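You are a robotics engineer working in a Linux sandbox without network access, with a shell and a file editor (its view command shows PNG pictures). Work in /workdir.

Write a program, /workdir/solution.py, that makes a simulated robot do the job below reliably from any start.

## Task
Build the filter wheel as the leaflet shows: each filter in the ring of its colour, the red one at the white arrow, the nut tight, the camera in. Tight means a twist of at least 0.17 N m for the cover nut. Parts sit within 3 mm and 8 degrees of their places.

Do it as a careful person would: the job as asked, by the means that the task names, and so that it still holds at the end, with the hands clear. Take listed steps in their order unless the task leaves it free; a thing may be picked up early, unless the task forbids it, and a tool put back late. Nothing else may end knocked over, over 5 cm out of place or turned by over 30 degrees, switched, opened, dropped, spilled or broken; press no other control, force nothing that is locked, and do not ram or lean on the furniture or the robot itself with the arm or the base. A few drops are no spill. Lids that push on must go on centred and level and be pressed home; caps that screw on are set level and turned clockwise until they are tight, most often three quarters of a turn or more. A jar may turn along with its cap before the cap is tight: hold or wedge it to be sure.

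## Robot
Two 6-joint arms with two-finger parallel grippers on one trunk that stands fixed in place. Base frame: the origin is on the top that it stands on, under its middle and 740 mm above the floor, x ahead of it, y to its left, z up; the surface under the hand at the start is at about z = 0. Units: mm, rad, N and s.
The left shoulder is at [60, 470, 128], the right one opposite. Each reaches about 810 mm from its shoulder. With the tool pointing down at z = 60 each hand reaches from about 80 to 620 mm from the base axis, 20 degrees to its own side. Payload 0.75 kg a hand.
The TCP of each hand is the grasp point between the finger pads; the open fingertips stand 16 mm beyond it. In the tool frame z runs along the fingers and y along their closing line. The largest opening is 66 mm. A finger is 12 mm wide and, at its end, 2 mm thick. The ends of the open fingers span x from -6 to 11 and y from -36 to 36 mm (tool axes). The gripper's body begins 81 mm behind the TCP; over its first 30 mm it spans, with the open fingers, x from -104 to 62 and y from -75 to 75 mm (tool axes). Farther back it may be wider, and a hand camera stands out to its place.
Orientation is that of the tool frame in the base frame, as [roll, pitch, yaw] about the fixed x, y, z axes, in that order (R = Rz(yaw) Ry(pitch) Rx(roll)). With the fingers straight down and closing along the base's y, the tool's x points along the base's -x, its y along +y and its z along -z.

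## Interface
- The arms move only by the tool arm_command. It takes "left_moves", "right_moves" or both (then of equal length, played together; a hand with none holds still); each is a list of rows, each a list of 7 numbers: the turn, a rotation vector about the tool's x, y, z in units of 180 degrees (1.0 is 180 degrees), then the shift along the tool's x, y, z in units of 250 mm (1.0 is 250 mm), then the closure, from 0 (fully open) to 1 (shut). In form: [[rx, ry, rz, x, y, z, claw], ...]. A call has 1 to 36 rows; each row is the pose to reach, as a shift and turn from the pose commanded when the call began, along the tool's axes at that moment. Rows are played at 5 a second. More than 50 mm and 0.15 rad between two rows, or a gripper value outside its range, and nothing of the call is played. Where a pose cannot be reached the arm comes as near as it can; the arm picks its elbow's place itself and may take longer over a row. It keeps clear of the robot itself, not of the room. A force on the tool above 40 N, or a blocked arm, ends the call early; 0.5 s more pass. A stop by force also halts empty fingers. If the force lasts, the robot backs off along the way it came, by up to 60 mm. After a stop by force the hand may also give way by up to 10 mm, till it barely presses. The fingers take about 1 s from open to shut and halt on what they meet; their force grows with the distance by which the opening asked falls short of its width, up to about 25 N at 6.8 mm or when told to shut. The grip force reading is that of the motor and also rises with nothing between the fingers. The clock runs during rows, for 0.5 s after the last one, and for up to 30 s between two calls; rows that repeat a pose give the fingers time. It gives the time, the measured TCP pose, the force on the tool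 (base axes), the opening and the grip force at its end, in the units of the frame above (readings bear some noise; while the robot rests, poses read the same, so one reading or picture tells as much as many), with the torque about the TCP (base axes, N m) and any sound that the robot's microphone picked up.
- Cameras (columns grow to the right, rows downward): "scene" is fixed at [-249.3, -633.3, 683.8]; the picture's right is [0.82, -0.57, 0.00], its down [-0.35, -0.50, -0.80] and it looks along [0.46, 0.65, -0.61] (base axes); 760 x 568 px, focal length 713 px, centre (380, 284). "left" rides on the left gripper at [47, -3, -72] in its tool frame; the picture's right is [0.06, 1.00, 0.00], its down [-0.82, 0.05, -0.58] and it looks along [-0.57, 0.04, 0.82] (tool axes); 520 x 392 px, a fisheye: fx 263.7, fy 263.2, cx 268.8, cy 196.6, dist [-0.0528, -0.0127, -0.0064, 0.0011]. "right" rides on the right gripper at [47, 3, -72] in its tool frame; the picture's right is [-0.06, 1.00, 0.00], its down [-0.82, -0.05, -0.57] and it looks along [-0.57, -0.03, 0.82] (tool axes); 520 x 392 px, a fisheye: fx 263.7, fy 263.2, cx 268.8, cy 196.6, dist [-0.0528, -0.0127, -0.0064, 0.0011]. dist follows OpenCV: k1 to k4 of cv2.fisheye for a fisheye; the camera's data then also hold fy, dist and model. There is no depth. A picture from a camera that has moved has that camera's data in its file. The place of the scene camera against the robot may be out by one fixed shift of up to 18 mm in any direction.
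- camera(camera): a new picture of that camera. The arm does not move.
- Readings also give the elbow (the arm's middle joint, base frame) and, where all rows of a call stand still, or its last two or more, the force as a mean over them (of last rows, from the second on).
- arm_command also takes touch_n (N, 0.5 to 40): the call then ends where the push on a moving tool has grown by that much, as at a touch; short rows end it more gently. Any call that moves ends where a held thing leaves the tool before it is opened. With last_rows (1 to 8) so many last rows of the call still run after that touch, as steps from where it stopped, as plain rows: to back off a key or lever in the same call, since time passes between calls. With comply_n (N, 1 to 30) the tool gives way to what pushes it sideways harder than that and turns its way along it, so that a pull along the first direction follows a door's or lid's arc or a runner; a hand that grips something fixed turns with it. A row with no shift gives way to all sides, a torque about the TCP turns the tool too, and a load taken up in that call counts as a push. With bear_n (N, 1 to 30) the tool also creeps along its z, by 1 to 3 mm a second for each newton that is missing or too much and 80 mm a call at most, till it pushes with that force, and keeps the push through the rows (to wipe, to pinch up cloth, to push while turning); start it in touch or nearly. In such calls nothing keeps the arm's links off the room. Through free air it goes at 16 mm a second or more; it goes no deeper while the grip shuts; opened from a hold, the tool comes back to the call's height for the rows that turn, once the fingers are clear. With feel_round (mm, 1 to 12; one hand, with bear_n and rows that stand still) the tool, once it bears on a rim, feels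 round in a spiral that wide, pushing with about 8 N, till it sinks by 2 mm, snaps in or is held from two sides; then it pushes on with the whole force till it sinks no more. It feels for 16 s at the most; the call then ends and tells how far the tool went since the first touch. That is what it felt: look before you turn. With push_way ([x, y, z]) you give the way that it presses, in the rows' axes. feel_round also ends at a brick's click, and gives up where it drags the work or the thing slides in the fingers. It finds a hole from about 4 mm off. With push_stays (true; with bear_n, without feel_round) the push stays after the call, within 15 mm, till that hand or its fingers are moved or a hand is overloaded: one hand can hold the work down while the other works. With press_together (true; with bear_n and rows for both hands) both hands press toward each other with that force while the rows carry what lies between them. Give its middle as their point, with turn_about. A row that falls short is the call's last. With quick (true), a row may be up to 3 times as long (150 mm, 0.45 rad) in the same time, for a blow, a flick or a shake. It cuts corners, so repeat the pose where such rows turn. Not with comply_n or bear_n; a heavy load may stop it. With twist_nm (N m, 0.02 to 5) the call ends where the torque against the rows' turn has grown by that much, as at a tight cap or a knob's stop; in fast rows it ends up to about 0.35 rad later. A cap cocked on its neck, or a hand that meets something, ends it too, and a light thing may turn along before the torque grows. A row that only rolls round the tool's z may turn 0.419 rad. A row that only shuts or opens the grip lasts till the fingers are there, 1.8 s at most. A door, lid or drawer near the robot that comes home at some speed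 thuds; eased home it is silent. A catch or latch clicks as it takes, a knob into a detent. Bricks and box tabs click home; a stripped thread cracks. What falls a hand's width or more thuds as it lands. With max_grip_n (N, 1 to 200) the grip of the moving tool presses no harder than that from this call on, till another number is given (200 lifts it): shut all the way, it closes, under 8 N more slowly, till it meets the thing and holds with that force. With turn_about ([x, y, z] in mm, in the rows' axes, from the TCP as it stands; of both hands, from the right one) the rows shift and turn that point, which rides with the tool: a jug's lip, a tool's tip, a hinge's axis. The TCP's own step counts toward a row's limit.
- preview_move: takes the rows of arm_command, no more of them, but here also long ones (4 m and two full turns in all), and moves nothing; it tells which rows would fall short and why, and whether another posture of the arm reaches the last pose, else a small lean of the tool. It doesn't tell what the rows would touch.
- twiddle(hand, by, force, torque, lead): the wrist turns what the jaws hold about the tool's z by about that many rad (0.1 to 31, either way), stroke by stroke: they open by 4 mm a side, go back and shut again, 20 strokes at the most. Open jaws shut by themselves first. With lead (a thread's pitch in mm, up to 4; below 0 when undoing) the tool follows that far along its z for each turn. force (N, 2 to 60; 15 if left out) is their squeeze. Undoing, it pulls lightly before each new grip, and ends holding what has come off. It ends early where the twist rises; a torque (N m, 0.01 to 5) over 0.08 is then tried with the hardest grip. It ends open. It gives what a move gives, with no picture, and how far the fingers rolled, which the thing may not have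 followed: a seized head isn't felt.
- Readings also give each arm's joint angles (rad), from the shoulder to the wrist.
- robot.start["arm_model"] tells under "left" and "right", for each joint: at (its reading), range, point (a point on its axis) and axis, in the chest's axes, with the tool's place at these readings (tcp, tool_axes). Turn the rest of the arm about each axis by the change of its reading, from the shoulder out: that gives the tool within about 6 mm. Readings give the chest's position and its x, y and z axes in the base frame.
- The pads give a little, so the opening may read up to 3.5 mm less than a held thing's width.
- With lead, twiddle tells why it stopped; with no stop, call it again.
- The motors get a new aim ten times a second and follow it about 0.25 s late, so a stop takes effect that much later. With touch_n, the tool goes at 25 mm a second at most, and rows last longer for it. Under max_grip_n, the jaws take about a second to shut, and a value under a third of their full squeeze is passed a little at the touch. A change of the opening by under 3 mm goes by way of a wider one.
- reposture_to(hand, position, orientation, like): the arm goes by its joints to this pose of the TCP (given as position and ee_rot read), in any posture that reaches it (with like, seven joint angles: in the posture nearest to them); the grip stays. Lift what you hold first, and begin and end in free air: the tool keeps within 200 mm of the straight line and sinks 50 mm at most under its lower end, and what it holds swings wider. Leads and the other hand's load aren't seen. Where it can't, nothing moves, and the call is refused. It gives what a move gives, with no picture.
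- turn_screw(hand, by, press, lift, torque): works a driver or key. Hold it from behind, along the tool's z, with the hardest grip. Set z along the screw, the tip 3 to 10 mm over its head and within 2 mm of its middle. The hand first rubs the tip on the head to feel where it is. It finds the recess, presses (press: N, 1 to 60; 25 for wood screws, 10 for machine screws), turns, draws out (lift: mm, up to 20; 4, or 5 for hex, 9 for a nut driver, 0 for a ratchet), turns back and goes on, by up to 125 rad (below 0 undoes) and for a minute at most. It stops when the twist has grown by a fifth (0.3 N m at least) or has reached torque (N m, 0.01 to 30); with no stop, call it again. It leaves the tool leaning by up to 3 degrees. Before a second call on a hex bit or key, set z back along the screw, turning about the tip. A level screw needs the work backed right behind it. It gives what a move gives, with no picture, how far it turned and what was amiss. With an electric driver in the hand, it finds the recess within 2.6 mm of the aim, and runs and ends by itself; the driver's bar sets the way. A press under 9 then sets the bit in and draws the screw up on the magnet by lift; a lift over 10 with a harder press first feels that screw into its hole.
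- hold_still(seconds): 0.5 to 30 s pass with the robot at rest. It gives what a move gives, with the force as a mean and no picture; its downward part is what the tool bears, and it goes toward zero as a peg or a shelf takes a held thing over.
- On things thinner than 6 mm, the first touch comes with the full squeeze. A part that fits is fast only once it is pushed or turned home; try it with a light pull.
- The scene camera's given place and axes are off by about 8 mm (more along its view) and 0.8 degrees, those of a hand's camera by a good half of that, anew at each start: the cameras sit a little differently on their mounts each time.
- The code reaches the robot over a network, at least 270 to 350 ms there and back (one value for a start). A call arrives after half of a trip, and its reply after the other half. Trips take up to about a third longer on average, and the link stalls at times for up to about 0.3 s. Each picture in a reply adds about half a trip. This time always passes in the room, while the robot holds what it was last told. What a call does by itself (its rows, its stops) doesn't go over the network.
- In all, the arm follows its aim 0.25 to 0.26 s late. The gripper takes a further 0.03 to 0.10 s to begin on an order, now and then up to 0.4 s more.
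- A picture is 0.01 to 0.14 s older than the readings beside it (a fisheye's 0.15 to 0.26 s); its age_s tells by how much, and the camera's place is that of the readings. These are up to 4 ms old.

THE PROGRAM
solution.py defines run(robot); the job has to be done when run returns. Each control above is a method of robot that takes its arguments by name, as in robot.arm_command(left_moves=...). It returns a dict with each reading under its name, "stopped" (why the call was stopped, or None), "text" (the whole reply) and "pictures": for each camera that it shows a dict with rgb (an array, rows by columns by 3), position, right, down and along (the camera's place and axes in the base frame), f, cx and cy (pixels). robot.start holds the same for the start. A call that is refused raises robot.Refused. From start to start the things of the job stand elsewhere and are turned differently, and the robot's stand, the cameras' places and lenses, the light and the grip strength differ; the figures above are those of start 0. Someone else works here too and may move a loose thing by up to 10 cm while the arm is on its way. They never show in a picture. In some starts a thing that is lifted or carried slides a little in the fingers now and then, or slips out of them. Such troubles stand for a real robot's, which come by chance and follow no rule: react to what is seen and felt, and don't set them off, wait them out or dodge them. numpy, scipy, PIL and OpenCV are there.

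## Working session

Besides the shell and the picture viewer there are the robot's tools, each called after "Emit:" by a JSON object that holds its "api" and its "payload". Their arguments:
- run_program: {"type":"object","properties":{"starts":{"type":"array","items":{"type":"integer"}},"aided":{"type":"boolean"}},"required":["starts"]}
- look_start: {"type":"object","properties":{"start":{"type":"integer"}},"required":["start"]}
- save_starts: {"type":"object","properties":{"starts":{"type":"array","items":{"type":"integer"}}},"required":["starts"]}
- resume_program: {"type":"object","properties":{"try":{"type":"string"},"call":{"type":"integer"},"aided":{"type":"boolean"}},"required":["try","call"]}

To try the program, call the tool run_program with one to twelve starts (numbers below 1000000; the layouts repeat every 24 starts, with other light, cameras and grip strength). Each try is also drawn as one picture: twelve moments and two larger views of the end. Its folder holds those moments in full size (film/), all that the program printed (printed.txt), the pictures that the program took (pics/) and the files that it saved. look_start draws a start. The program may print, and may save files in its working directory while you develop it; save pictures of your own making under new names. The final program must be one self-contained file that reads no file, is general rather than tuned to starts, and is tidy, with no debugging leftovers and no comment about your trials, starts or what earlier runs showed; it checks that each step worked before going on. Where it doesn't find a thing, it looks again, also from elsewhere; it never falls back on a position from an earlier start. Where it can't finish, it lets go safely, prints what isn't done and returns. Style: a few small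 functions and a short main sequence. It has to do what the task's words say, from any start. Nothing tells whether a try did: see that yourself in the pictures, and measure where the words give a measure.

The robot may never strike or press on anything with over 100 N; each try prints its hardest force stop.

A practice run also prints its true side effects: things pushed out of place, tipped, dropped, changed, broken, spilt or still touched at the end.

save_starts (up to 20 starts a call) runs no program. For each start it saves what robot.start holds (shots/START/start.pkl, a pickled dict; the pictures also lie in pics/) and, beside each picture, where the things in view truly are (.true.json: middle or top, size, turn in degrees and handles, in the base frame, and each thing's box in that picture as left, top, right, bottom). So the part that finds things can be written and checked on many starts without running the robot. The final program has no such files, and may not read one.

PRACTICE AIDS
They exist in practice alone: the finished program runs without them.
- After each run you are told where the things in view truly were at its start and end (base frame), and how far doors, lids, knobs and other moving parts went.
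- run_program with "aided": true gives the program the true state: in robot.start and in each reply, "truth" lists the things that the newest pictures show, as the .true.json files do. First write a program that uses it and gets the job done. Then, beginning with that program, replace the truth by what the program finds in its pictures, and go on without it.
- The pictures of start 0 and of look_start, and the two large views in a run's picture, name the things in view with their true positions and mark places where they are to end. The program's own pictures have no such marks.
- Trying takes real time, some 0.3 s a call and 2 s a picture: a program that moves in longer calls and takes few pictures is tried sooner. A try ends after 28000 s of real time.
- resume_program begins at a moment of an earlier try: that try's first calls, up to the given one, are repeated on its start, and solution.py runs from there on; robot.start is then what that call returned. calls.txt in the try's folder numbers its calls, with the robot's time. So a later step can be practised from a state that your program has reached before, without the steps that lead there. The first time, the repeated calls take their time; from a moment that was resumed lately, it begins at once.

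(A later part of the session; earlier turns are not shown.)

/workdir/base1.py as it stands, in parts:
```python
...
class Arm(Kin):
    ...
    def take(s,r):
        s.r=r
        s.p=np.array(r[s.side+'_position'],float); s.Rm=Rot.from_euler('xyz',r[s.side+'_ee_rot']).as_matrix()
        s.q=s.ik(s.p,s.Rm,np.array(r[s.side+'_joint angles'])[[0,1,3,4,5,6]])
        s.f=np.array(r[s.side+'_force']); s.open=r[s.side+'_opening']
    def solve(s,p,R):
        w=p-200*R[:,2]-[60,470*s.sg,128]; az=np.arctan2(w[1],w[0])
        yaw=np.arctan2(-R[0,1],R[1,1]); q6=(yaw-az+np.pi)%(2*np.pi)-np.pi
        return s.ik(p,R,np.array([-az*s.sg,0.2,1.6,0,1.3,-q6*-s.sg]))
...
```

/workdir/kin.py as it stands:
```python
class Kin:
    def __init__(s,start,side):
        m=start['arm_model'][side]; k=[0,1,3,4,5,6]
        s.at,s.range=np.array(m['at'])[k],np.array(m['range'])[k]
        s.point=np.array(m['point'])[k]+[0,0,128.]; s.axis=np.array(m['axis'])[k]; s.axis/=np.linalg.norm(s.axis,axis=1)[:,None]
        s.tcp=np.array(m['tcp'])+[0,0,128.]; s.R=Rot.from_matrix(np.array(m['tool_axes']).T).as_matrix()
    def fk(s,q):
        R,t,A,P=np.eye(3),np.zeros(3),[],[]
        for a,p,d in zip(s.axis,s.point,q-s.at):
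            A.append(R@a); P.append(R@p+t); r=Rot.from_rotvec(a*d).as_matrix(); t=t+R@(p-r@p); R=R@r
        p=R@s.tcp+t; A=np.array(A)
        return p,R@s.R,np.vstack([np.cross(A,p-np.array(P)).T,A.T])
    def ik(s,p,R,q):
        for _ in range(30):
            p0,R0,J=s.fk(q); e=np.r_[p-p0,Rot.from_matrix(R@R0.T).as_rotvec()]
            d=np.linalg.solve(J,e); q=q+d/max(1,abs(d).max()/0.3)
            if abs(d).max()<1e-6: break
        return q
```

View /workdir/v/a.png

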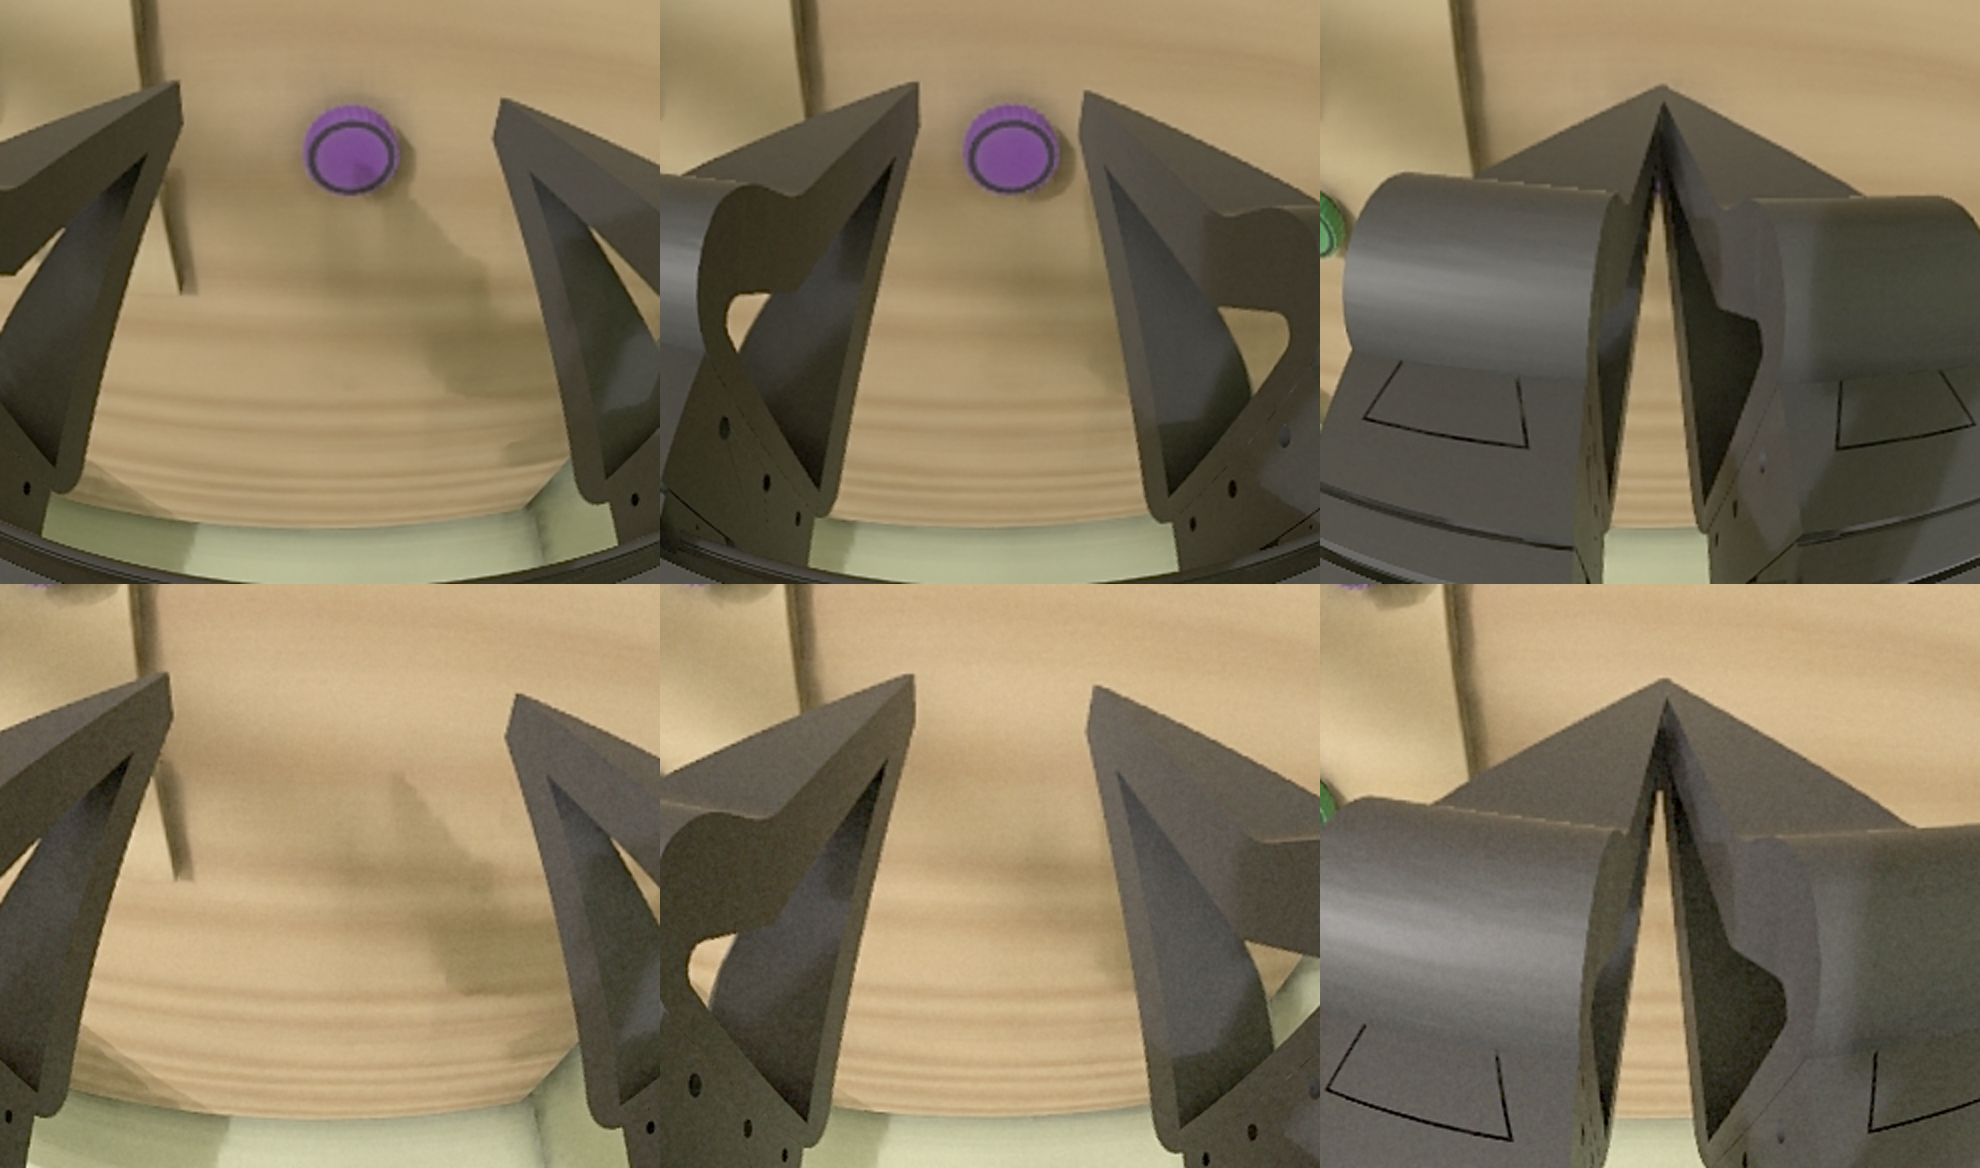

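```bash
mkdir -p /workdir/src; cd /workdir; cat > src/10_head.py <<'E'
"""Builds the filter wheel: disc, five filters, cover, nut, camera. Lengths in mm, angles in rad."""
import itertools

import cv2
import numpy as np
from scipy.ndimage import map_coordinates
from scipy.spatial.transform import Rotation

X, Y, Z = np.eye(3)
DOWN = np.diag([-1.0, 1.0, -1.0])


class Trouble(Exception):
    """A step did not work."""


# ---------------------------------------------------------------- geometry

def turn(vector):
    return cv2.Rodrigues(np.asarray(vector, float))[0]


def turn_vector(matrix):
    return Rotation.from_matrix(matrix[:3, :3]).as_rotvec()


def frame(position=(0, 0, 0), axes=np.eye(3)):
    pose = np.eye(4)
    pose[:3, :3], pose[:3, 3] = axes, position
    return pose


def inverse(pose):
    return frame(-pose[:3, :3].T @ pose[:3, 3], pose[:3, :3].T)


def carry(pose, points):
    return np.asarray(points, float) @ pose[:3, :3].T + pose[:3, 3]


def nudge(pose, change):
    """The pose shifted by change[:3] and turned about its origin by change[3:], in base axes."""
    return frame(pose[:3, 3] + change[:3], turn(change[3:]) @ pose[:3, :3])


def gap(pose, other):
    """The change that takes other to pose."""
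    return np.r_[pose[:3, 3] - other[:3, 3], turn_vector(pose[:3, :3] @ other[:3, :3].T)]


def shifted(pose, shift):
    return frame(pose[:3, 3] + shift, pose[:3, :3])


def unit(vector):
    return vector / (np.linalg.norm(vector, axis=-1, keepdims=True) + 1e-12)


def wrap(angle):
    return (angle + np.pi) % (2 * np.pi) - np.pi


def heading(vector):
    return np.arctan2(vector[1], vector[0])


def tilt(pose):
    return np.arccos(np.clip(pose[2, 2], -1, 1))


def swing(source, target):
    """The shortest turn from one direction to another."""
    axis = np.cross(source, target)
    return turn(unit(axis) * np.arctan2(np.linalg.norm(axis), source @ target))


def levelled(pose):
    return frame(pose[:3, 3], swing(pose[:3, 2], Z) @ pose[:3, :3])


E
cat > src/20_view.py <<'E'
# ---------------------------------------------------------------- pictures

# A colour is (log red/green, log green/blue); a contrast adds log brightness and is inside less outside.
WOOD = np.array([0.19, 0.37])
COLOURS = {"red": (0.93, 0.28), "yellow": (0.19, 1.9), "green": (-0.68, 0.62), "blue": (-0.33, -0.5),
           "purple": (0.37, -0.55), "orange": (0.68, 1.0), "brass": (0.25, 1.05)}
DARKER, LIGHTER = np.array([0, 0, -1.0]), np.array([0, 0, 1.0])
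GREY_ON_WOOD, BLACK_ON_WOOD = np.r_[-WOOD, 0], np.r_[-WOOD, -0.3]


def contrast(colour, behind=(0, 0)):
    return np.r_[np.subtract(COLOURS[colour], behind), 0]


def sample(image, pixels):
    rows = [pixels[..., 1], pixels[..., 0]]
    if image.ndim == 2:
        return map_coordinates(image, rows, order=1)
    return np.stack([map_coordinates(image[..., k], rows, order=1) for k in range(image.shape[2])], -1)


class View:
    """A fisheye picture with the camera's pose and its colours balanced on the wood."""

    def __init__(self, picture, pose):
        self.pose, self.lens = pose, picture["dist"]
        self.focal = np.array([picture["f"], picture["fy"]])
        self.centre = np.array([picture["cx"], picture["cy"]])
        self.rgb = picture["rgb"].astype(np.float32)
        red, green, blue = np.moveaxis(np.log(cv2.GaussianBlur(self.rgb, (0, 0), 0.7) + 8), -1, 0)
        self.tone = np.dstack([red - green, green - blue, np.maximum(np.maximum(red, green), blue)])
        wood = (abs(self.tone[..., 0] - 0.25) < 0.2) & (abs(self.tone[..., 1] - 0.47) < 0.28) & (self.tone[..., 2] > 4.3)
        self.tone -= (np.median(self.tone[wood], 0) - np.r_[WOOD, 0]) if wood.mean() > 0.03 else np.array([0, 0, 5])
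        rows, columns = np.indices(red.shape)
        self.clear = np.hypot(columns - red.shape[1] / 2, rows - red.shape[0] / 2) < red.shape[1] / 2 - 8
        self.clear[:3] = self.clear[-3:] = False

    def bend(self, angle):
        return 1 + sum(k * angle ** (2 * n + 2) for n, k in enumerate(self.lens))

    def project(self, points):
        local = carry(inverse(self.pose), points)
        side = np.hypot(local[..., 0], local[..., 1]) + 1e-9
        angle = np.minimum(np.arctan2(side, local[..., 2]), 1.4)
        return local[..., :2] * (angle * self.bend(angle) / side)[..., None] * self.focal + self.centre

    def rays(self, pixels):
        flat = (np.asarray(pixels, float) - self.centre) / self.focal
        angle = side = np.linalg.norm(flat, axis=-1, keepdims=True) + 1e-9
        for _ in range(8):
            angle = side / self.bend(np.minimum(angle, 1.3))
        return np.concatenate([flat * np.sin(angle) / side, np.cos(angle)], -1) @ self.pose[:3, :3].T

    def at_height(self, pixels, height):
        rays = self.rays(pixels)
        return self.pose[:3, 3] + rays * (height - self.pose[2, 3]) / np.minimum(rays[..., 2:], -1e-3)

    def hide(self, points, margin=5):
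        """Leaves out the part of the picture that the hull of these points covers."""
        mask = np.zeros(self.clear.shape, np.uint8)
        hull = cv2.convexHull(np.int32(self.project(points).round()))
        cv2.fillConvexPoly(mask, hull, 1)
        cv2.polylines(mask, [hull], True, 1, 2 * margin + 1)
        self.clear &= mask == 0

    def shows(self, pixels):
        return sample(self.clear.astype(np.float32), pixels) > 0.9

    def share(self, colour):
        """How much each pixel looks like the colour, from 0 to 1."""
        origin = WOOD if colour in ("yellow", "orange", "brass") else np.zeros(2)
        way = np.array(COLOURS[colour]) - origin
        chroma = self.tone[..., :2] - origin
        along, across = chroma @ way / (way @ way), abs(chroma @ [way[1], -way[0]]) / (way @ way)
        return (np.clip(along / 0.2 - 1.6, 0, 1) * np.clip((0.5 - across / (abs(along) + 0.1)) / 0.15, 0, 1)
                * (self.tone[..., 2] > -1.5) * self.clear).astype(np.float32)

    def from_above(self, image, height, step):
        """The image spread out over the table; index (i, j) lies at MAP_CORNER + step * (i, j)."""
        grid = np.mgrid[0:MAP_SIZE[0]:step, 0:MAP_SIZE[1]:step].transpose(1, 2, 0) + MAP_CORNER
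        pixels = self.project(np.dstack([grid, np.full(grid.shape[:2], height)])).astype(np.float32)
        return cv2.remap(image.astype(np.float32), pixels, None, cv2.INTER_LINEAR)


MAP_CORNER, MAP_SIZE = np.array([-80, -620]), (700, 1300)


# ---------------------------------------------------------------- outlines and their fit
# An outline is rows of: point, tangent, outward direction, contrast.

def edge(points, tangents, outward, colour):
    return np.hstack([np.broadcast_to(part, points.shape) for part in (points, tangents, outward, colour)])


def circle(centre, radius, colour, middle=0.0, half=np.pi):
    count = max(4, int(half * (4 + radius / 7)))
    angles = middle + half * (2 * (np.arange(count) + 0.5) / count - 1)
    outward = np.c_[np.cos(angles), np.sin(angles), np.zeros(count)]
    return edge(np.add(centre, radius * outward), np.cross(Z, outward), outward, colour)


def line(start, end, outward, colour, count=6):
    points = np.linspace(start, end, count + 2)[1:-1]
    return edge(points, unit(np.subtract(end, start)), outward, colour)


def facing(centre, radius, eye):
    """Middle and half width of the arc of an upright cylinder that faces the eye."""
    way = eye[:2] - centre[:2]
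    return heading(way), np.arccos(min(1.0, radius / (np.linalg.norm(way) + 1e-9)))


def flanks(centre, radius, low, high, eye, colour, count=6):
    middle, half = facing(np.array(centre), radius, eye)
    ways = [turn(Z * (middle + side * half))[:, 0] for side in (1, -1)]
    return np.vstack([line(centre + radius * way + low * Z, centre + radius * way + high * Z, way, colour, count)
                      for way in ways])[:2 * count * (half > 0.5)]


def drum(radius, low, high, eye, colour):
    """The silhouette of a cylinder about the z axis."""
    middle, half = facing(np.zeros(3), radius, eye)
    parts = [flanks(np.zeros(3), radius, low, high, eye, colour, max(3, int((high - low) / 4)))]
    for height, sign in ((high, 1), (low, -1)):
        beyond = sign * (eye[2] - height) > 0
        rim = circle(height * Z, radius, colour, middle + np.pi * beyond, np.pi - half if beyond else half)
        rim[:, 6:9] = rim[:, 6:9] * abs(eye[2] - height) / np.linalg.norm(eye) * 0.01 + rim[:, 6:9] * (half < 0.3) \
            + sign * Z * (half >= 0.3)
        parts.append(rim[:len(rim) * (beyond or half > 0.3)])
    return np.vstack(parts)


def find_edges(view, pose, outline, reach):
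    """Looks across each outline point for its edge. Gives the points seen, their edges, normals and strengths."""
    points = carry(pose, outline[:, :3])
    pixels = view.project(points)
    keep = view.shows(pixels)
    outline, points, pixels = outline[keep], points[keep], pixels[keep]
    along = unit(view.project(points + 0.1 * outline[:, 3:6] @ pose[:3, :3].T) - pixels)
    normals = np.c_[along[:, 1], -along[:, 0]]
    outward = view.project(points + 0.1 * outline[:, 6:9] @ pose[:3, :3].T) - pixels
    normals *= np.where((normals * outward).sum(1) < 0, -1, 1)[:, None]
    steps = np.arange(-reach - 1.5, reach + 1.6, 0.5)
    across = pixels[:, None] + steps[:, None] * normals[:, None]
    tones = (sample(view.tone, across) * unit(outline[:, None, 9:])).sum(-1)
    drop, steps = tones[:, :-4] - tones[:, 4:], steps[2:-2]
    rgb = sample(view.rgb, across)
    sharp = np.linalg.norm(rgb[:, 1:-3] - rgb[:, 3:-1], axis=-1)
    best = 1 + np.argmax((np.sqrt(np.maximum(drop, 0)) * np.exp(-0.5 * (steps / reach) ** 2))[:, 1:-1], 1)
    near = abs(np.arange(len(steps)) - best[:, None]) <= 2
    peak, rows = 1 + np.argmax((sharp * near)[:, 1:-1], 1), np.arange(len(best))
    before, top, after = sharp[rows, peak - 1], sharp[rows, peak], sharp[rows, peak + 1]
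    offset = steps[peak] + 0.5 * np.clip(0.5 * (after - before) / np.maximum(2 * top - before - after, 1e-3), -1, 1)
    return outline[:, :3], pixels + offset[:, None] * normals, normals, drop[rows, best]


class Fit:
    """The pose of an outline in a view, drawn towards a guess of the given spread (mm, mm, mm, rad, rad, rad)."""

    def __init__(self, view, shape, guess, spread, reaches=(9, 6, 4, 3, 2, 2), start=None):
        self.pose, prior = guess if start is None else start, np.diag(1 / np.square(spread))
        for reach in reaches:
            outline = shape(carry(inverse(self.pose), view.pose[:3, 3]))
            points, edges, normals, strengths = find_edges(view, self.pose, outline, reach)
            trust = np.clip(strengths / 0.06 - 0.3, 0, 1)
            for _ in range(3):
                misses = [((view.project(carry(nudge(self.pose, change), points)) - edges) * normals).sum(1)
                          for change in np.vstack([np.zeros(6), 1e-4 * np.eye(6)])]
                miss, slopes = misses[0], (np.array(misses[1:]) - misses[0]) / 1e-4
                self.certainty = slopes * (trust / (1 + (miss / (0.22 * reach)) ** 2) / (0.5 * reach) ** 2)
                pull = self.certainty @ miss + prior @ gap(self.pose, guess)
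                self.certainty = self.certainty @ slopes.T
                self.pose = nudge(self.pose, -np.linalg.solve(self.certainty + prior, pull))
        self.seen = len(points) / len(outline)
        self.score = float((trust * np.exp(-(miss / 1.0) ** 2)).sum() / max(len(points), 0.35 * len(outline)))


E
cat > src/30_shapes.py <<'E'
# ---------------------------------------------------------------- the parts
# Each part's frame has its origin in the middle of its underside. The white arrow, the red ring and the port lie along -x.

FILTERS = ("red", "yellow", "green", "blue", "purple")
RINGS = {colour: turn(Z * k * 2 * np.pi / 5) @ [-42, 0, 6] for k, colour in enumerate(FILTERS)}
PORT = np.array([-42, 0, 29.5])


def disc_shape(eye):
    parts = [circle(6 * Z, 63, GREY_ON_WOOD), circle(21 * Z, 4.15, DARKER)]
    for colour, centre in RINGS.items():
        parts += [circle(centre, 20.3, contrast(colour)), circle(centre, 14.35, -contrast(colour, WOOD / 2))]
    return np.vstack(parts)


def housing_shape(eye):
    middle, half = facing(np.zeros(3), 72, eye)
    arrow = np.array([[-73.4, 0, 16.8], [-88.5, 8.6, 16.8], [-88.5, -8.6, 16.8]])
    rim = np.vstack([circle(16.2 * Z, 72, BLACK_ON_WOOD, middle + np.pi, np.pi - half),
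                     circle(0 * Z, 72, BLACK_ON_WOOD, middle, half)[:99 * (half > 0.3)]])
    return np.vstack([rim[abs(rim[:, 1]) > 16], circle([-42, 0, 9.3], 14, contrast("blue")),
                      flanks(np.zeros(3), 3.95, 15, 38, eye, LIGHTER), flanks(np.zeros(3), 3.1, 45, 57, eye, LIGHTER)]
                     + [line(arrow[k], arrow[k - 1], arrow.mean(0) - arrow[k - 2], LIGHTER, 5) for k in range(3)])


def cover_shape(eye):
    middle, half = facing(np.zeros(3), 72, eye)
    rim = np.vstack([circle(17.3 * Z, 72, GREY_ON_WOOD, middle + np.pi, np.pi - half),
                     circle(0 * Z, 72, GREY_ON_WOOD, middle, half)[:99 * (half > 0.3)]])
    return np.vstack([rim[rim[:, 0] < 71], circle(31 * Z, 4.3, DARKER), circle(PORT, 19.5, LIGHTER),
                      circle(PORT, 16.25, DARKER), circle([81, 0, 17.3], 9.7, GREY_ON_WOOD, 0, 2.2),
                      circle([81, 0, 17.3], 3.3, -GREY_ON_WOOD)])


E
cat > dev.py <<'E'
import glob,pickle,json,sys,time
for f in sorted(glob.glob('/workdir/src/[1-8]*.py')): exec(compile(open(f).read(),f,'exec'))
np.set_printoptions(suppress=True,precision=2,linewidth=180)
def campose(p):
    return frame(p['position'],Rotation.from_matrix(np.array([p['right'],p['down'],p['along']]).T).as_matrix())
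def draw(view,items,sc=2,box=None,txt=''):
    im=(255*(view.rgb[...,::-1]/255.)**0.8).astype(np.uint8); im[~view.clear]=im[~view.clear]//2+40
    im=cv2.resize(im,None,fx=sc,fy=sc,interpolation=cv2.INTER_CUBIC); U=[]
    for shape,pose in items:
        u=view.project(carry(pose,shape(carry(inverse(pose),view.pose[:3,3]))[:,:3])); U.append(u)
        for a in u: cv2.circle(im,(int((a[0]+.5)*sc*16),int((a[1]+.5)*sc*16)),12,(255,0,255),-1,cv2.LINE_AA,4)
    if np.isscalar(box):
        c=np.clip(np.median(np.vstack(U),0),[box,box],[520-box,392-box]); box=[c[0]-box,c[1]-box,c[0]+box,c[1]+box]
    if box is not None: box=[int(b*sc) for b in box]; im=im[box[1]:box[3],box[0]:box[2]]
    im=np.ascontiguousarray(im[::-1,::-1]); cv2.putText(im,txt,(2,12),0,0.42,(0,255,255),1); return im
def grid(ims,cols,fn='v/a.png'):
    h=max(i.shape[0] for i in ims); w=max(i.shape[1] for i in ims); rows=(len(ims)+cols-1)//cols
    M=np.zeros((rows*h,cols*w,3),np.uint8)
    for k,i in enumerate(ims):
        r,c=divmod(k,cols); M[r*h:r*h+i.shape[0],c*w:c*w+i.shape[1]]=i
    cv2.imwrite(fn,M)
E
cat > g9.py <<'E'
from dev import *
OUT={}
for s in (2,10,19):
    st,LOG,M=pickle.load(open(f'runs/007_start{s}/log.pkl','rb'))
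    T={t['name']:t for t in st['truth']}; ims=[]
    for side,idx,name,shape in(('left',range(20),'filter disc',disc_shape),('right',range(26,46),'wheel cover',cover_shape)):
        t=T[name]; R=turn(Z*np.radians(t['yaw']+90)); true=frame(np.r_[t['centre'][:2],9]-R@[9.5*(side=='right'),0,0],R)
        for i in idx:
            p=LOG[i]['pictures'][side]; v=View(p,campose(p)); best=None
            if side=='left':
                c=[]
                for col in FILTERS:
                    m=v.from_above(v.share(col),15,2); k=np.hypot(*np.mgrid[-12:13,-12:13])*2; k=((k>14.5)&(k<20.5))-1.0*(k<11)
                    r=cv2.filter2D(m,-1,k); g=np.mgrid[0:700:2,0:1300:2].transpose(1,2,0)+MAP_CORNER
                    r[np.linalg.norm(g-carry(true,RINGS[col])[:2],axis=-1)>45]=0; j=np.unravel_index(r.argmax(),r.shape); c.append(g[j]-carry(true,RINGS[col])[:2])
                starts=[shifted(true,np.r_[np.median(c,0),0])]
            else:
                starts=[nudge(true,np.r_[a,b,0,0,0,c]) for a in(-20,-10,0,10,20) for b in(-20,-10,0,10,20) for c in (0,)]
            fits=[Fit(v,shape,g,[20,20,8,.06,.06,.1],(14,10,7,5,4,3,2,2)) for g in starts]
            f=max(fits,key=lambda f:f.score); f=Fit(v,shape,f.pose,[20,20,8,.1,.1,.1],(3,2,2))
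            cam=true@inverse(f.pose)@v.pose
            OUT.setdefault((s,side),[]).append((LOG[i]['q'],LOG[i]['aim'],v.pose,cam,f.score,f.certainty,f.pose,true))
            ims.append(draw(v,[(shape,f.pose)],1,120,'%d %.2f'%(i,f.score)))
    grid(ims,8,f'v/c{s}.png')
pickle.dump(OUT,open('cal.pkl','wb'))
E
time python3 g9.py
```

```text
real	1m11.454s
user	1m10.713s
sys	0m1.049s
```

View /workdir/v/c2.png

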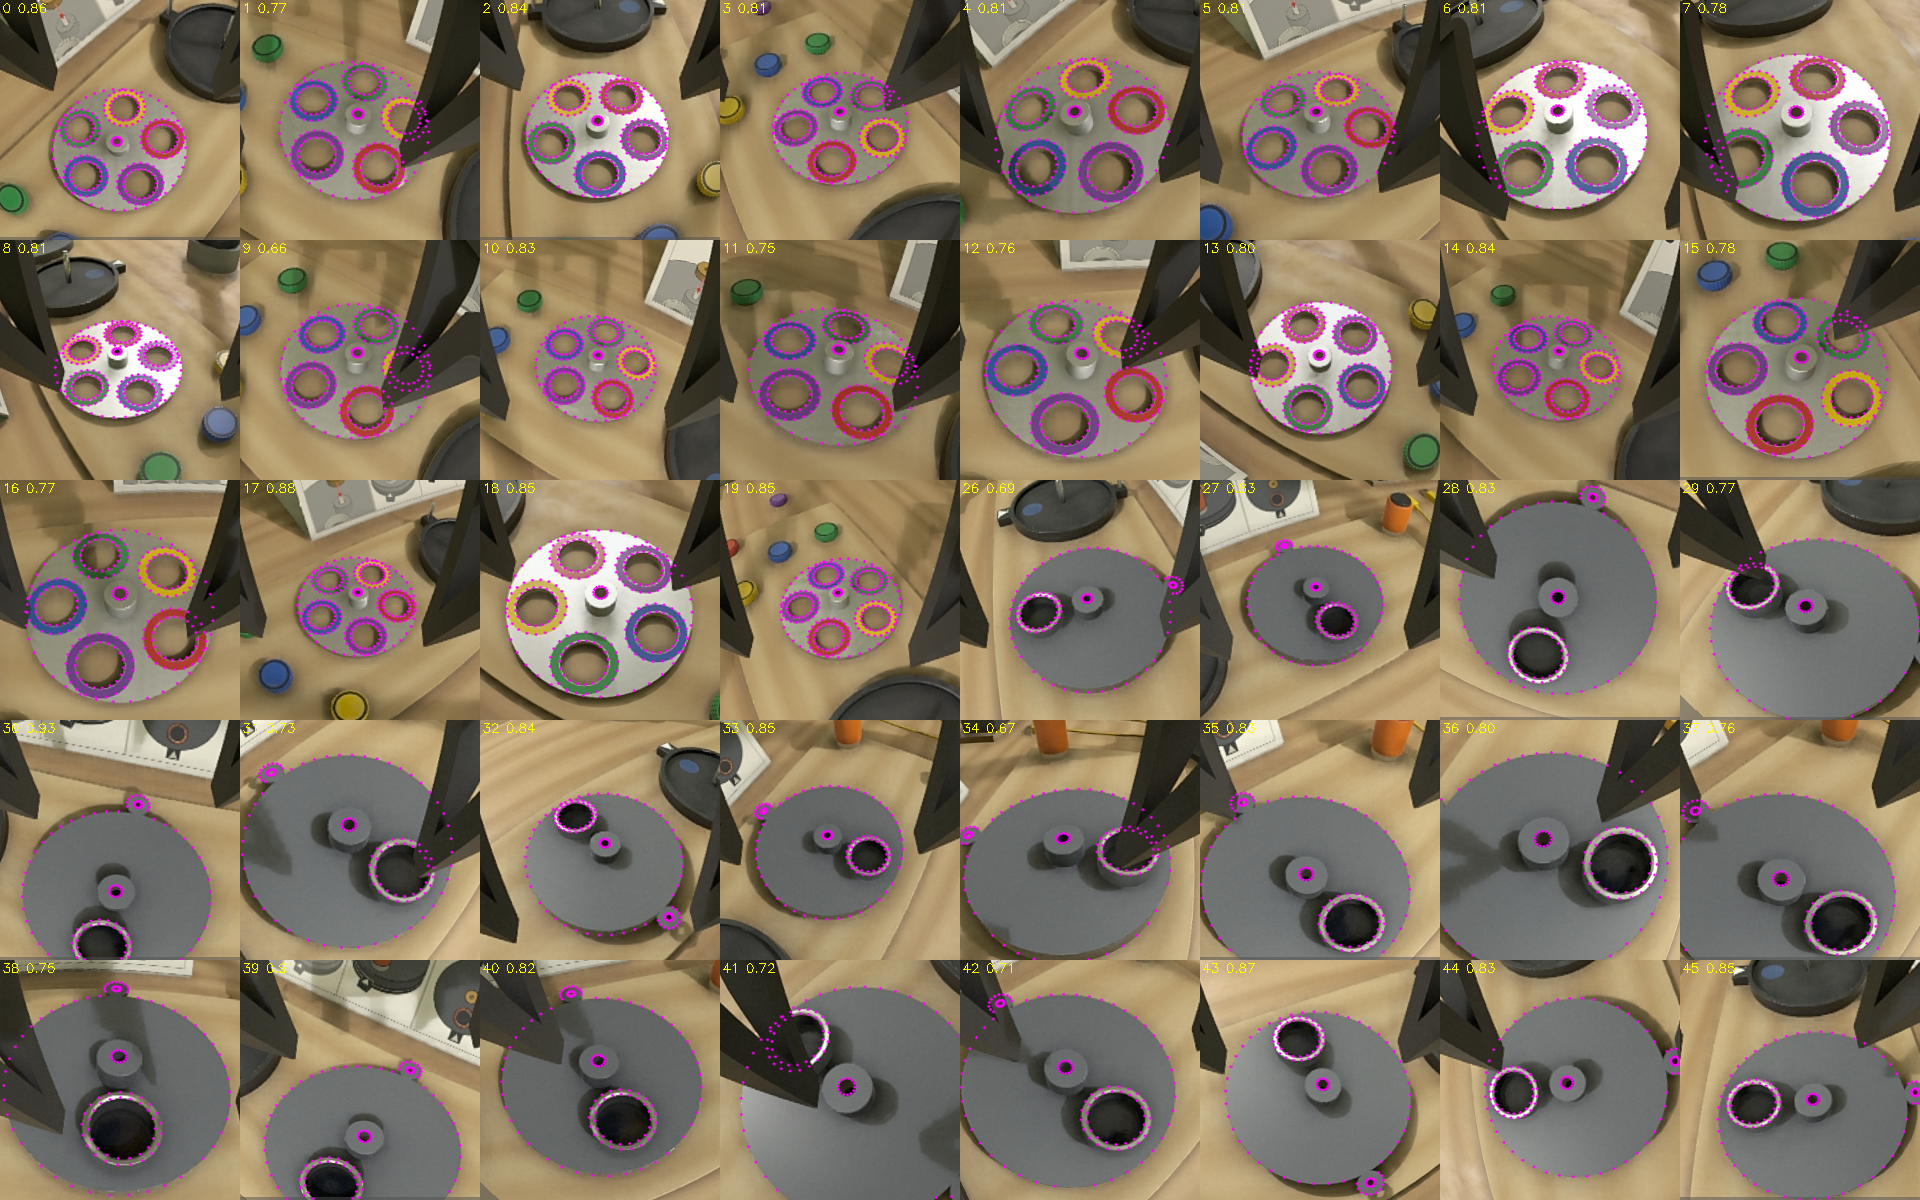

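```bash
cd /workdir; cat > g10.py <<'E'
from dev import *
from scipy.optimize import least_squares
Rot=Rotation; exec(open('kin.py').read())
D=pickle.load(open('cal.pkl','rb'))
for (s,side),rows in D.items():
    st=pickle.load(open(f'shots/{s}/start.pkl','rb')); K=Kin(st,side)
    F=lambda q:frame(*K.fk(q)[:2])
    rows=[r for r in rows if r[4]>0.6]
    def grav(q):
        p,R,J=K.fk(q); g=np.zeros(6)
        w=p-130*R[:,2]; Jw=J[:3]+np.cross(J[3:].T,w-p).T
        return -Jw[2]/np.array([1,400,300,100,100,100])
    G=[grav(r[0]) for r in rows]
    def res(x,mode,raw=False):
        out=[]
        for (q,aim,cam,camt,sc,C,op,true),g in zip(rows,G):
            d=x[:6]+(x[12:18]*g if 'g' in mode else 0)+(x[18:24]*np.tanh((aim-q-[0,-.016,-.008,0,0,0])/0.003) if 'b' in mode else 0)
            mount=inverse(F(q))@cam
            c=F(q+d)@nudge(mount,x[6:12])
            if 'w' in mode: c=frame(x[24:27],turn(x[27:30]))@c
            e=gap(c@inverse(cam)@op,true)
            if raw: out.append(np.r_[e[:3],np.degrees(e[3:])]); continue
            W=np.linalg.cholesky(np.linalg.inv(np.linalg.inv(C)*0.5+np.diag(np.square([.3,.3,.3,.002,.002,.002])))).T
            out+=list(W@e)
        if raw: return np.array(out)
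        return np.r_[out,x/np.r_[[.05]*6,[5]*3,[.01]*3,[.05]*6,[.02]*6,[2]*3,[.003]*3]]
    print(s,side,len(rows),'raw mean',res(np.zeros(30),'',1).mean(0),'sd',res(np.zeros(30),'',1).std(0))
    for mode in('','g','gb','gbw'):
        r=least_squares(res,np.zeros(30),args=(mode,),loss='soft_l1',x_scale='jac'); x=r.x
        print('  %3s'%mode,'%4d'%r.cost,'sd',res(x,mode,1).std(0),'q',(x[:6]*1e3).round(),'m',x[6:9].round(1),(x[9:12]*1e3).round(),'g',(x[12:18]*1e3).round() if 'g' in mode else '','b',(x[18:24]*1e3).round(1) if 'b' in mode else '')
E
python3 g10.py
```

```text
2 left 20 raw mean [-3.81 -0.11 -7.92 -0.8   1.61  0.98] sd [1.8  2.6  1.74 0.21 0.27 0.29]
        12 sd [0.12 0.2  0.2  0.15 0.14 0.07] q [ 12.   4.  -0. -30.  -7.   4.] m [ 2.5 -1.2 -8.5] [-7. -5.  0.] g  b 
    g   11 sd [0.12 0.18 0.18 0.14 0.14 0.06] q [ 12.   7.   4. -30.  -7.   4.] m [ 2.5 -1.2 -8.8] [-7. -5.  0.] g [ 0. -2. -4. -2. -1.  0.] b 
   gb   10 sd [0.12 0.16 0.18 0.14 0.14 0.06] q [ 12.   8.   4. -30.  -7.   4.] m [ 2.5 -1.2 -8.8] [-7. -5.  0.] g [-0. -3. -4. -2. -0. -0.] b [-0.1  0.  -0.1  0.1  0.2  0.1]
  gbw    9 sd [0.09 0.14 0.18 0.13 0.12 0.06] q [  9.   5.   3. -29.  -7.   1.] m [ 2.5 -1.  -8.9] [-7. -4.  0.] g [-0. -2. -2. -3. -1. -0.] b [-0.1  0.  -0.2  0.1  0.2  0. ]
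2 right 20 raw mean [-6.99  3.45  2.77  1.17  2.09 -0.12] sd [2.24 1.98 2.42 0.59 0.52 0.33]
        19 sd [0.17 0.26 0.22 0.09 0.14 0.15] q [ 20.   3.   3. -46.  -7.  31.] m [-1.5 -2.2  1.6] [-7.  0.  1.] g  b 
    g   18 sd [0.17 0.24 0.21 0.1  0.14 0.15] q [ 20.   6.   3. -46.  -9.  31.] m [-1.5 -2.2  1.1] [-7.  0.  1.] g [ 0. -4.  1. -5. -3. -0.] b 
   gb   17 sd [0.15 0.25 0.21 0.09 0.14 0.14] q [ 20.   6.   3. -45.  -9.  31.] m [-1.5 -2.2  1. ] [-7.  0.  1.] g [-0. -3.  0. -5. -4. -0.] b [-0.4 -0.2 -0.   0.2 -0.2  0.9]
  gbw   10 sd [0.1  0.11 0.19 0.09 0.11 0.14] q [ 15.   5.   3. -46.  -9.  26.] m [-1.7 -2.3  0.9] [-7.  1.  1.] g [-0. -3.  0. -6. -4. -0.] b [-0.3  0.1  0.1 -0.2  0.2  0.8]
10 left 20 raw mean [ 4.46  9.13 -3.64  2.8  -0.36 -1.9 ] sd [4.7  2.04 2.03 0.18 0.67 0.21]
        57 sd [0.49 0.6  0.72 0.12 0.12 0.08] q [ -2. -18.  20.  34. -41.  17.] m [ 2.6 -1.3 -3.2] [-1.  5. -1.] g  b 
    g   40 sd [0.31 0.54 0.53 0.18 0.09 0.07] q [ -2. -37.  22.  33. -36.  18.] m [ 2.5 -1.1 -2.3] [-1.  6. -1.] g [ 0. 21. -6. 15. -7.  0.] b 
   gb   36 sd [0.31 0.49 0.47 0.18 0.1  0.08] q [ -1. -33.  24.  33. -36.  18.] m [ 2.5 -1.1 -2.4] [-1.  6. -1.] g [-0. 16. -8. 13. -6. -0.] b [ 0.8 -0.  -0.3 -0.4 -0.4  0.5]
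  gbw   12 sd [0.09 0.14 0.24 0.11 0.1  0.05] q [ -8.  -8.   5.  28. -32.  11.] m [ 2.1 -0.8 -3.6] [-2.  5. -0.] g [-0.  0. -6. -4. -1.  0.] b [ 0.3  0.  -0.3  0.   0.1  0.4]
10 right 20 raw mean [-14.95   2.73   9.9    2.01   3.86  -0.03] sd [4.24 5.21 3.81 0.62 0.41 0.38]
        54 sd [0.38 0.56 0.35 0.16 0.23 0.11] q [ 31.  19. -17. -75.  -3.  52.] m [-4.1 -5.3  8.8] [ 1. -2.  1.] g  b 
    g   49 sd [0.42 0.43 0.25 0.15 0.25 0.12] q [ 30.  31. -15. -75.  -7.  52.] m [-4.1 -5.3  7.5] [ 1. -2.  2.] g [  0. -11.   0. -15.  -4.  -0.] b 
   gb   47 sd [0.35 0.46 0.23 0.15 0.25 0.12] q [ 30.  30. -16. -75.  -8.  52.] m [-4.  -5.3  7.2] [ 1. -2.  2.] g [ -0. -10.   2. -13.  -7.   0.] b [-0.4 -0.2 -0.1  0.6 -0.5  0.4]
  gbw   20 sd [0.15 0.17 0.23 0.11 0.13 0.12] q [ 19.  17.  -5. -73.  -7.  40.] m [-4.5 -5.6  8.1] [1. 1. 2.] g [-0. -3. -2. -6. -2. -0.] b [-0.  -0.1  0.1 -0.3  0.2  0.5]
19 left 20 raw mean [-3.61 -2.84  0.49 -1.02  0.89  0.61] sd [1.35 0.84 1.19 0.31 0.33 0.17]
        13 sd [0.21 0.23 0.17 0.12 0.14 0.06] q [  4.   6.  -4. -21.   6.  -0.] m [ 0.7 -0.9 -0.1] [-5. -6. -0.] g  b 
    g    9 sd [0.17 0.14 0.11 0.13 0.14 0.06] q [  4.  10.  -2. -21.   5.  -0.] m [ 0.7 -0.9 -0.2] [-5. -6. -0.] g [-0. -3. -1. -6.  7. -0.] b 
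   gb    9 sd [0.16 0.14 0.1  0.13 0.14 0.06] q [  4.   8.  -3. -21.   5.  -0.] m [ 0.7 -1.  -0.2] [-5. -6. -0.] g [ 0. -2. -1. -6.  6. -0.] b [-0.3 -0.1  0.1 -0.1  0.  -0.4]
  gbw    7 sd [0.12 0.08 0.09 0.12 0.14 0.07] q [  5.   0.   4. -21.   6.   2.] m [ 0.7 -1.  -0.9] [-5. -6. -0.] g [-0.  2. -4. -5.  1. -0.] b [-0.1 -0.1  0.  -0.2 -0.  -0.2]
19 right 20 raw mean [ 3.21  1.49  2.78 -0.32 -1.04  0.68] sd [2.3  4.73 0.69 0.26 0.16 0.18]
        18 sd [0.25 0.22 0.33 0.1  0.14 0.13] q [-6.  0. -0. 17.  8. -1.] m [-2.2 -3.9  3.1] [-1. -2.  1.] g  b 
    g   17 sd [0.27 0.22 0.31 0.1  0.15 0.12] q [-6. -3.  0. 17.  9. -1.] m [-2.3 -3.9  3.5] [-1. -2.  1.] g [ 0.  4. -1.  4.  2. -0.] b 
   gb   16 sd [0.22 0.22 0.3  0.11 0.14 0.12] q [-6. -2.  3. 17.  8. -1.] m [-2.3 -4.   3.2] [-1. -2.  1.] g [-0.  2. -4.  1.  4. -0.] b [ 0.2 -0.   0.  -0.2  0.6  0.7]
  gbw   12 sd [0.17 0.15 0.23 0.1  0.14 0.12] q [-5.  7. -6. 16. 12. -1.] m [-2.4 -3.9  2.5] [-1. -3.  1.] g [ 0. -4. -2. -4. -3. -0.] b [ 0.1  0.   0.1 -0.2  0.3  0.6]
```

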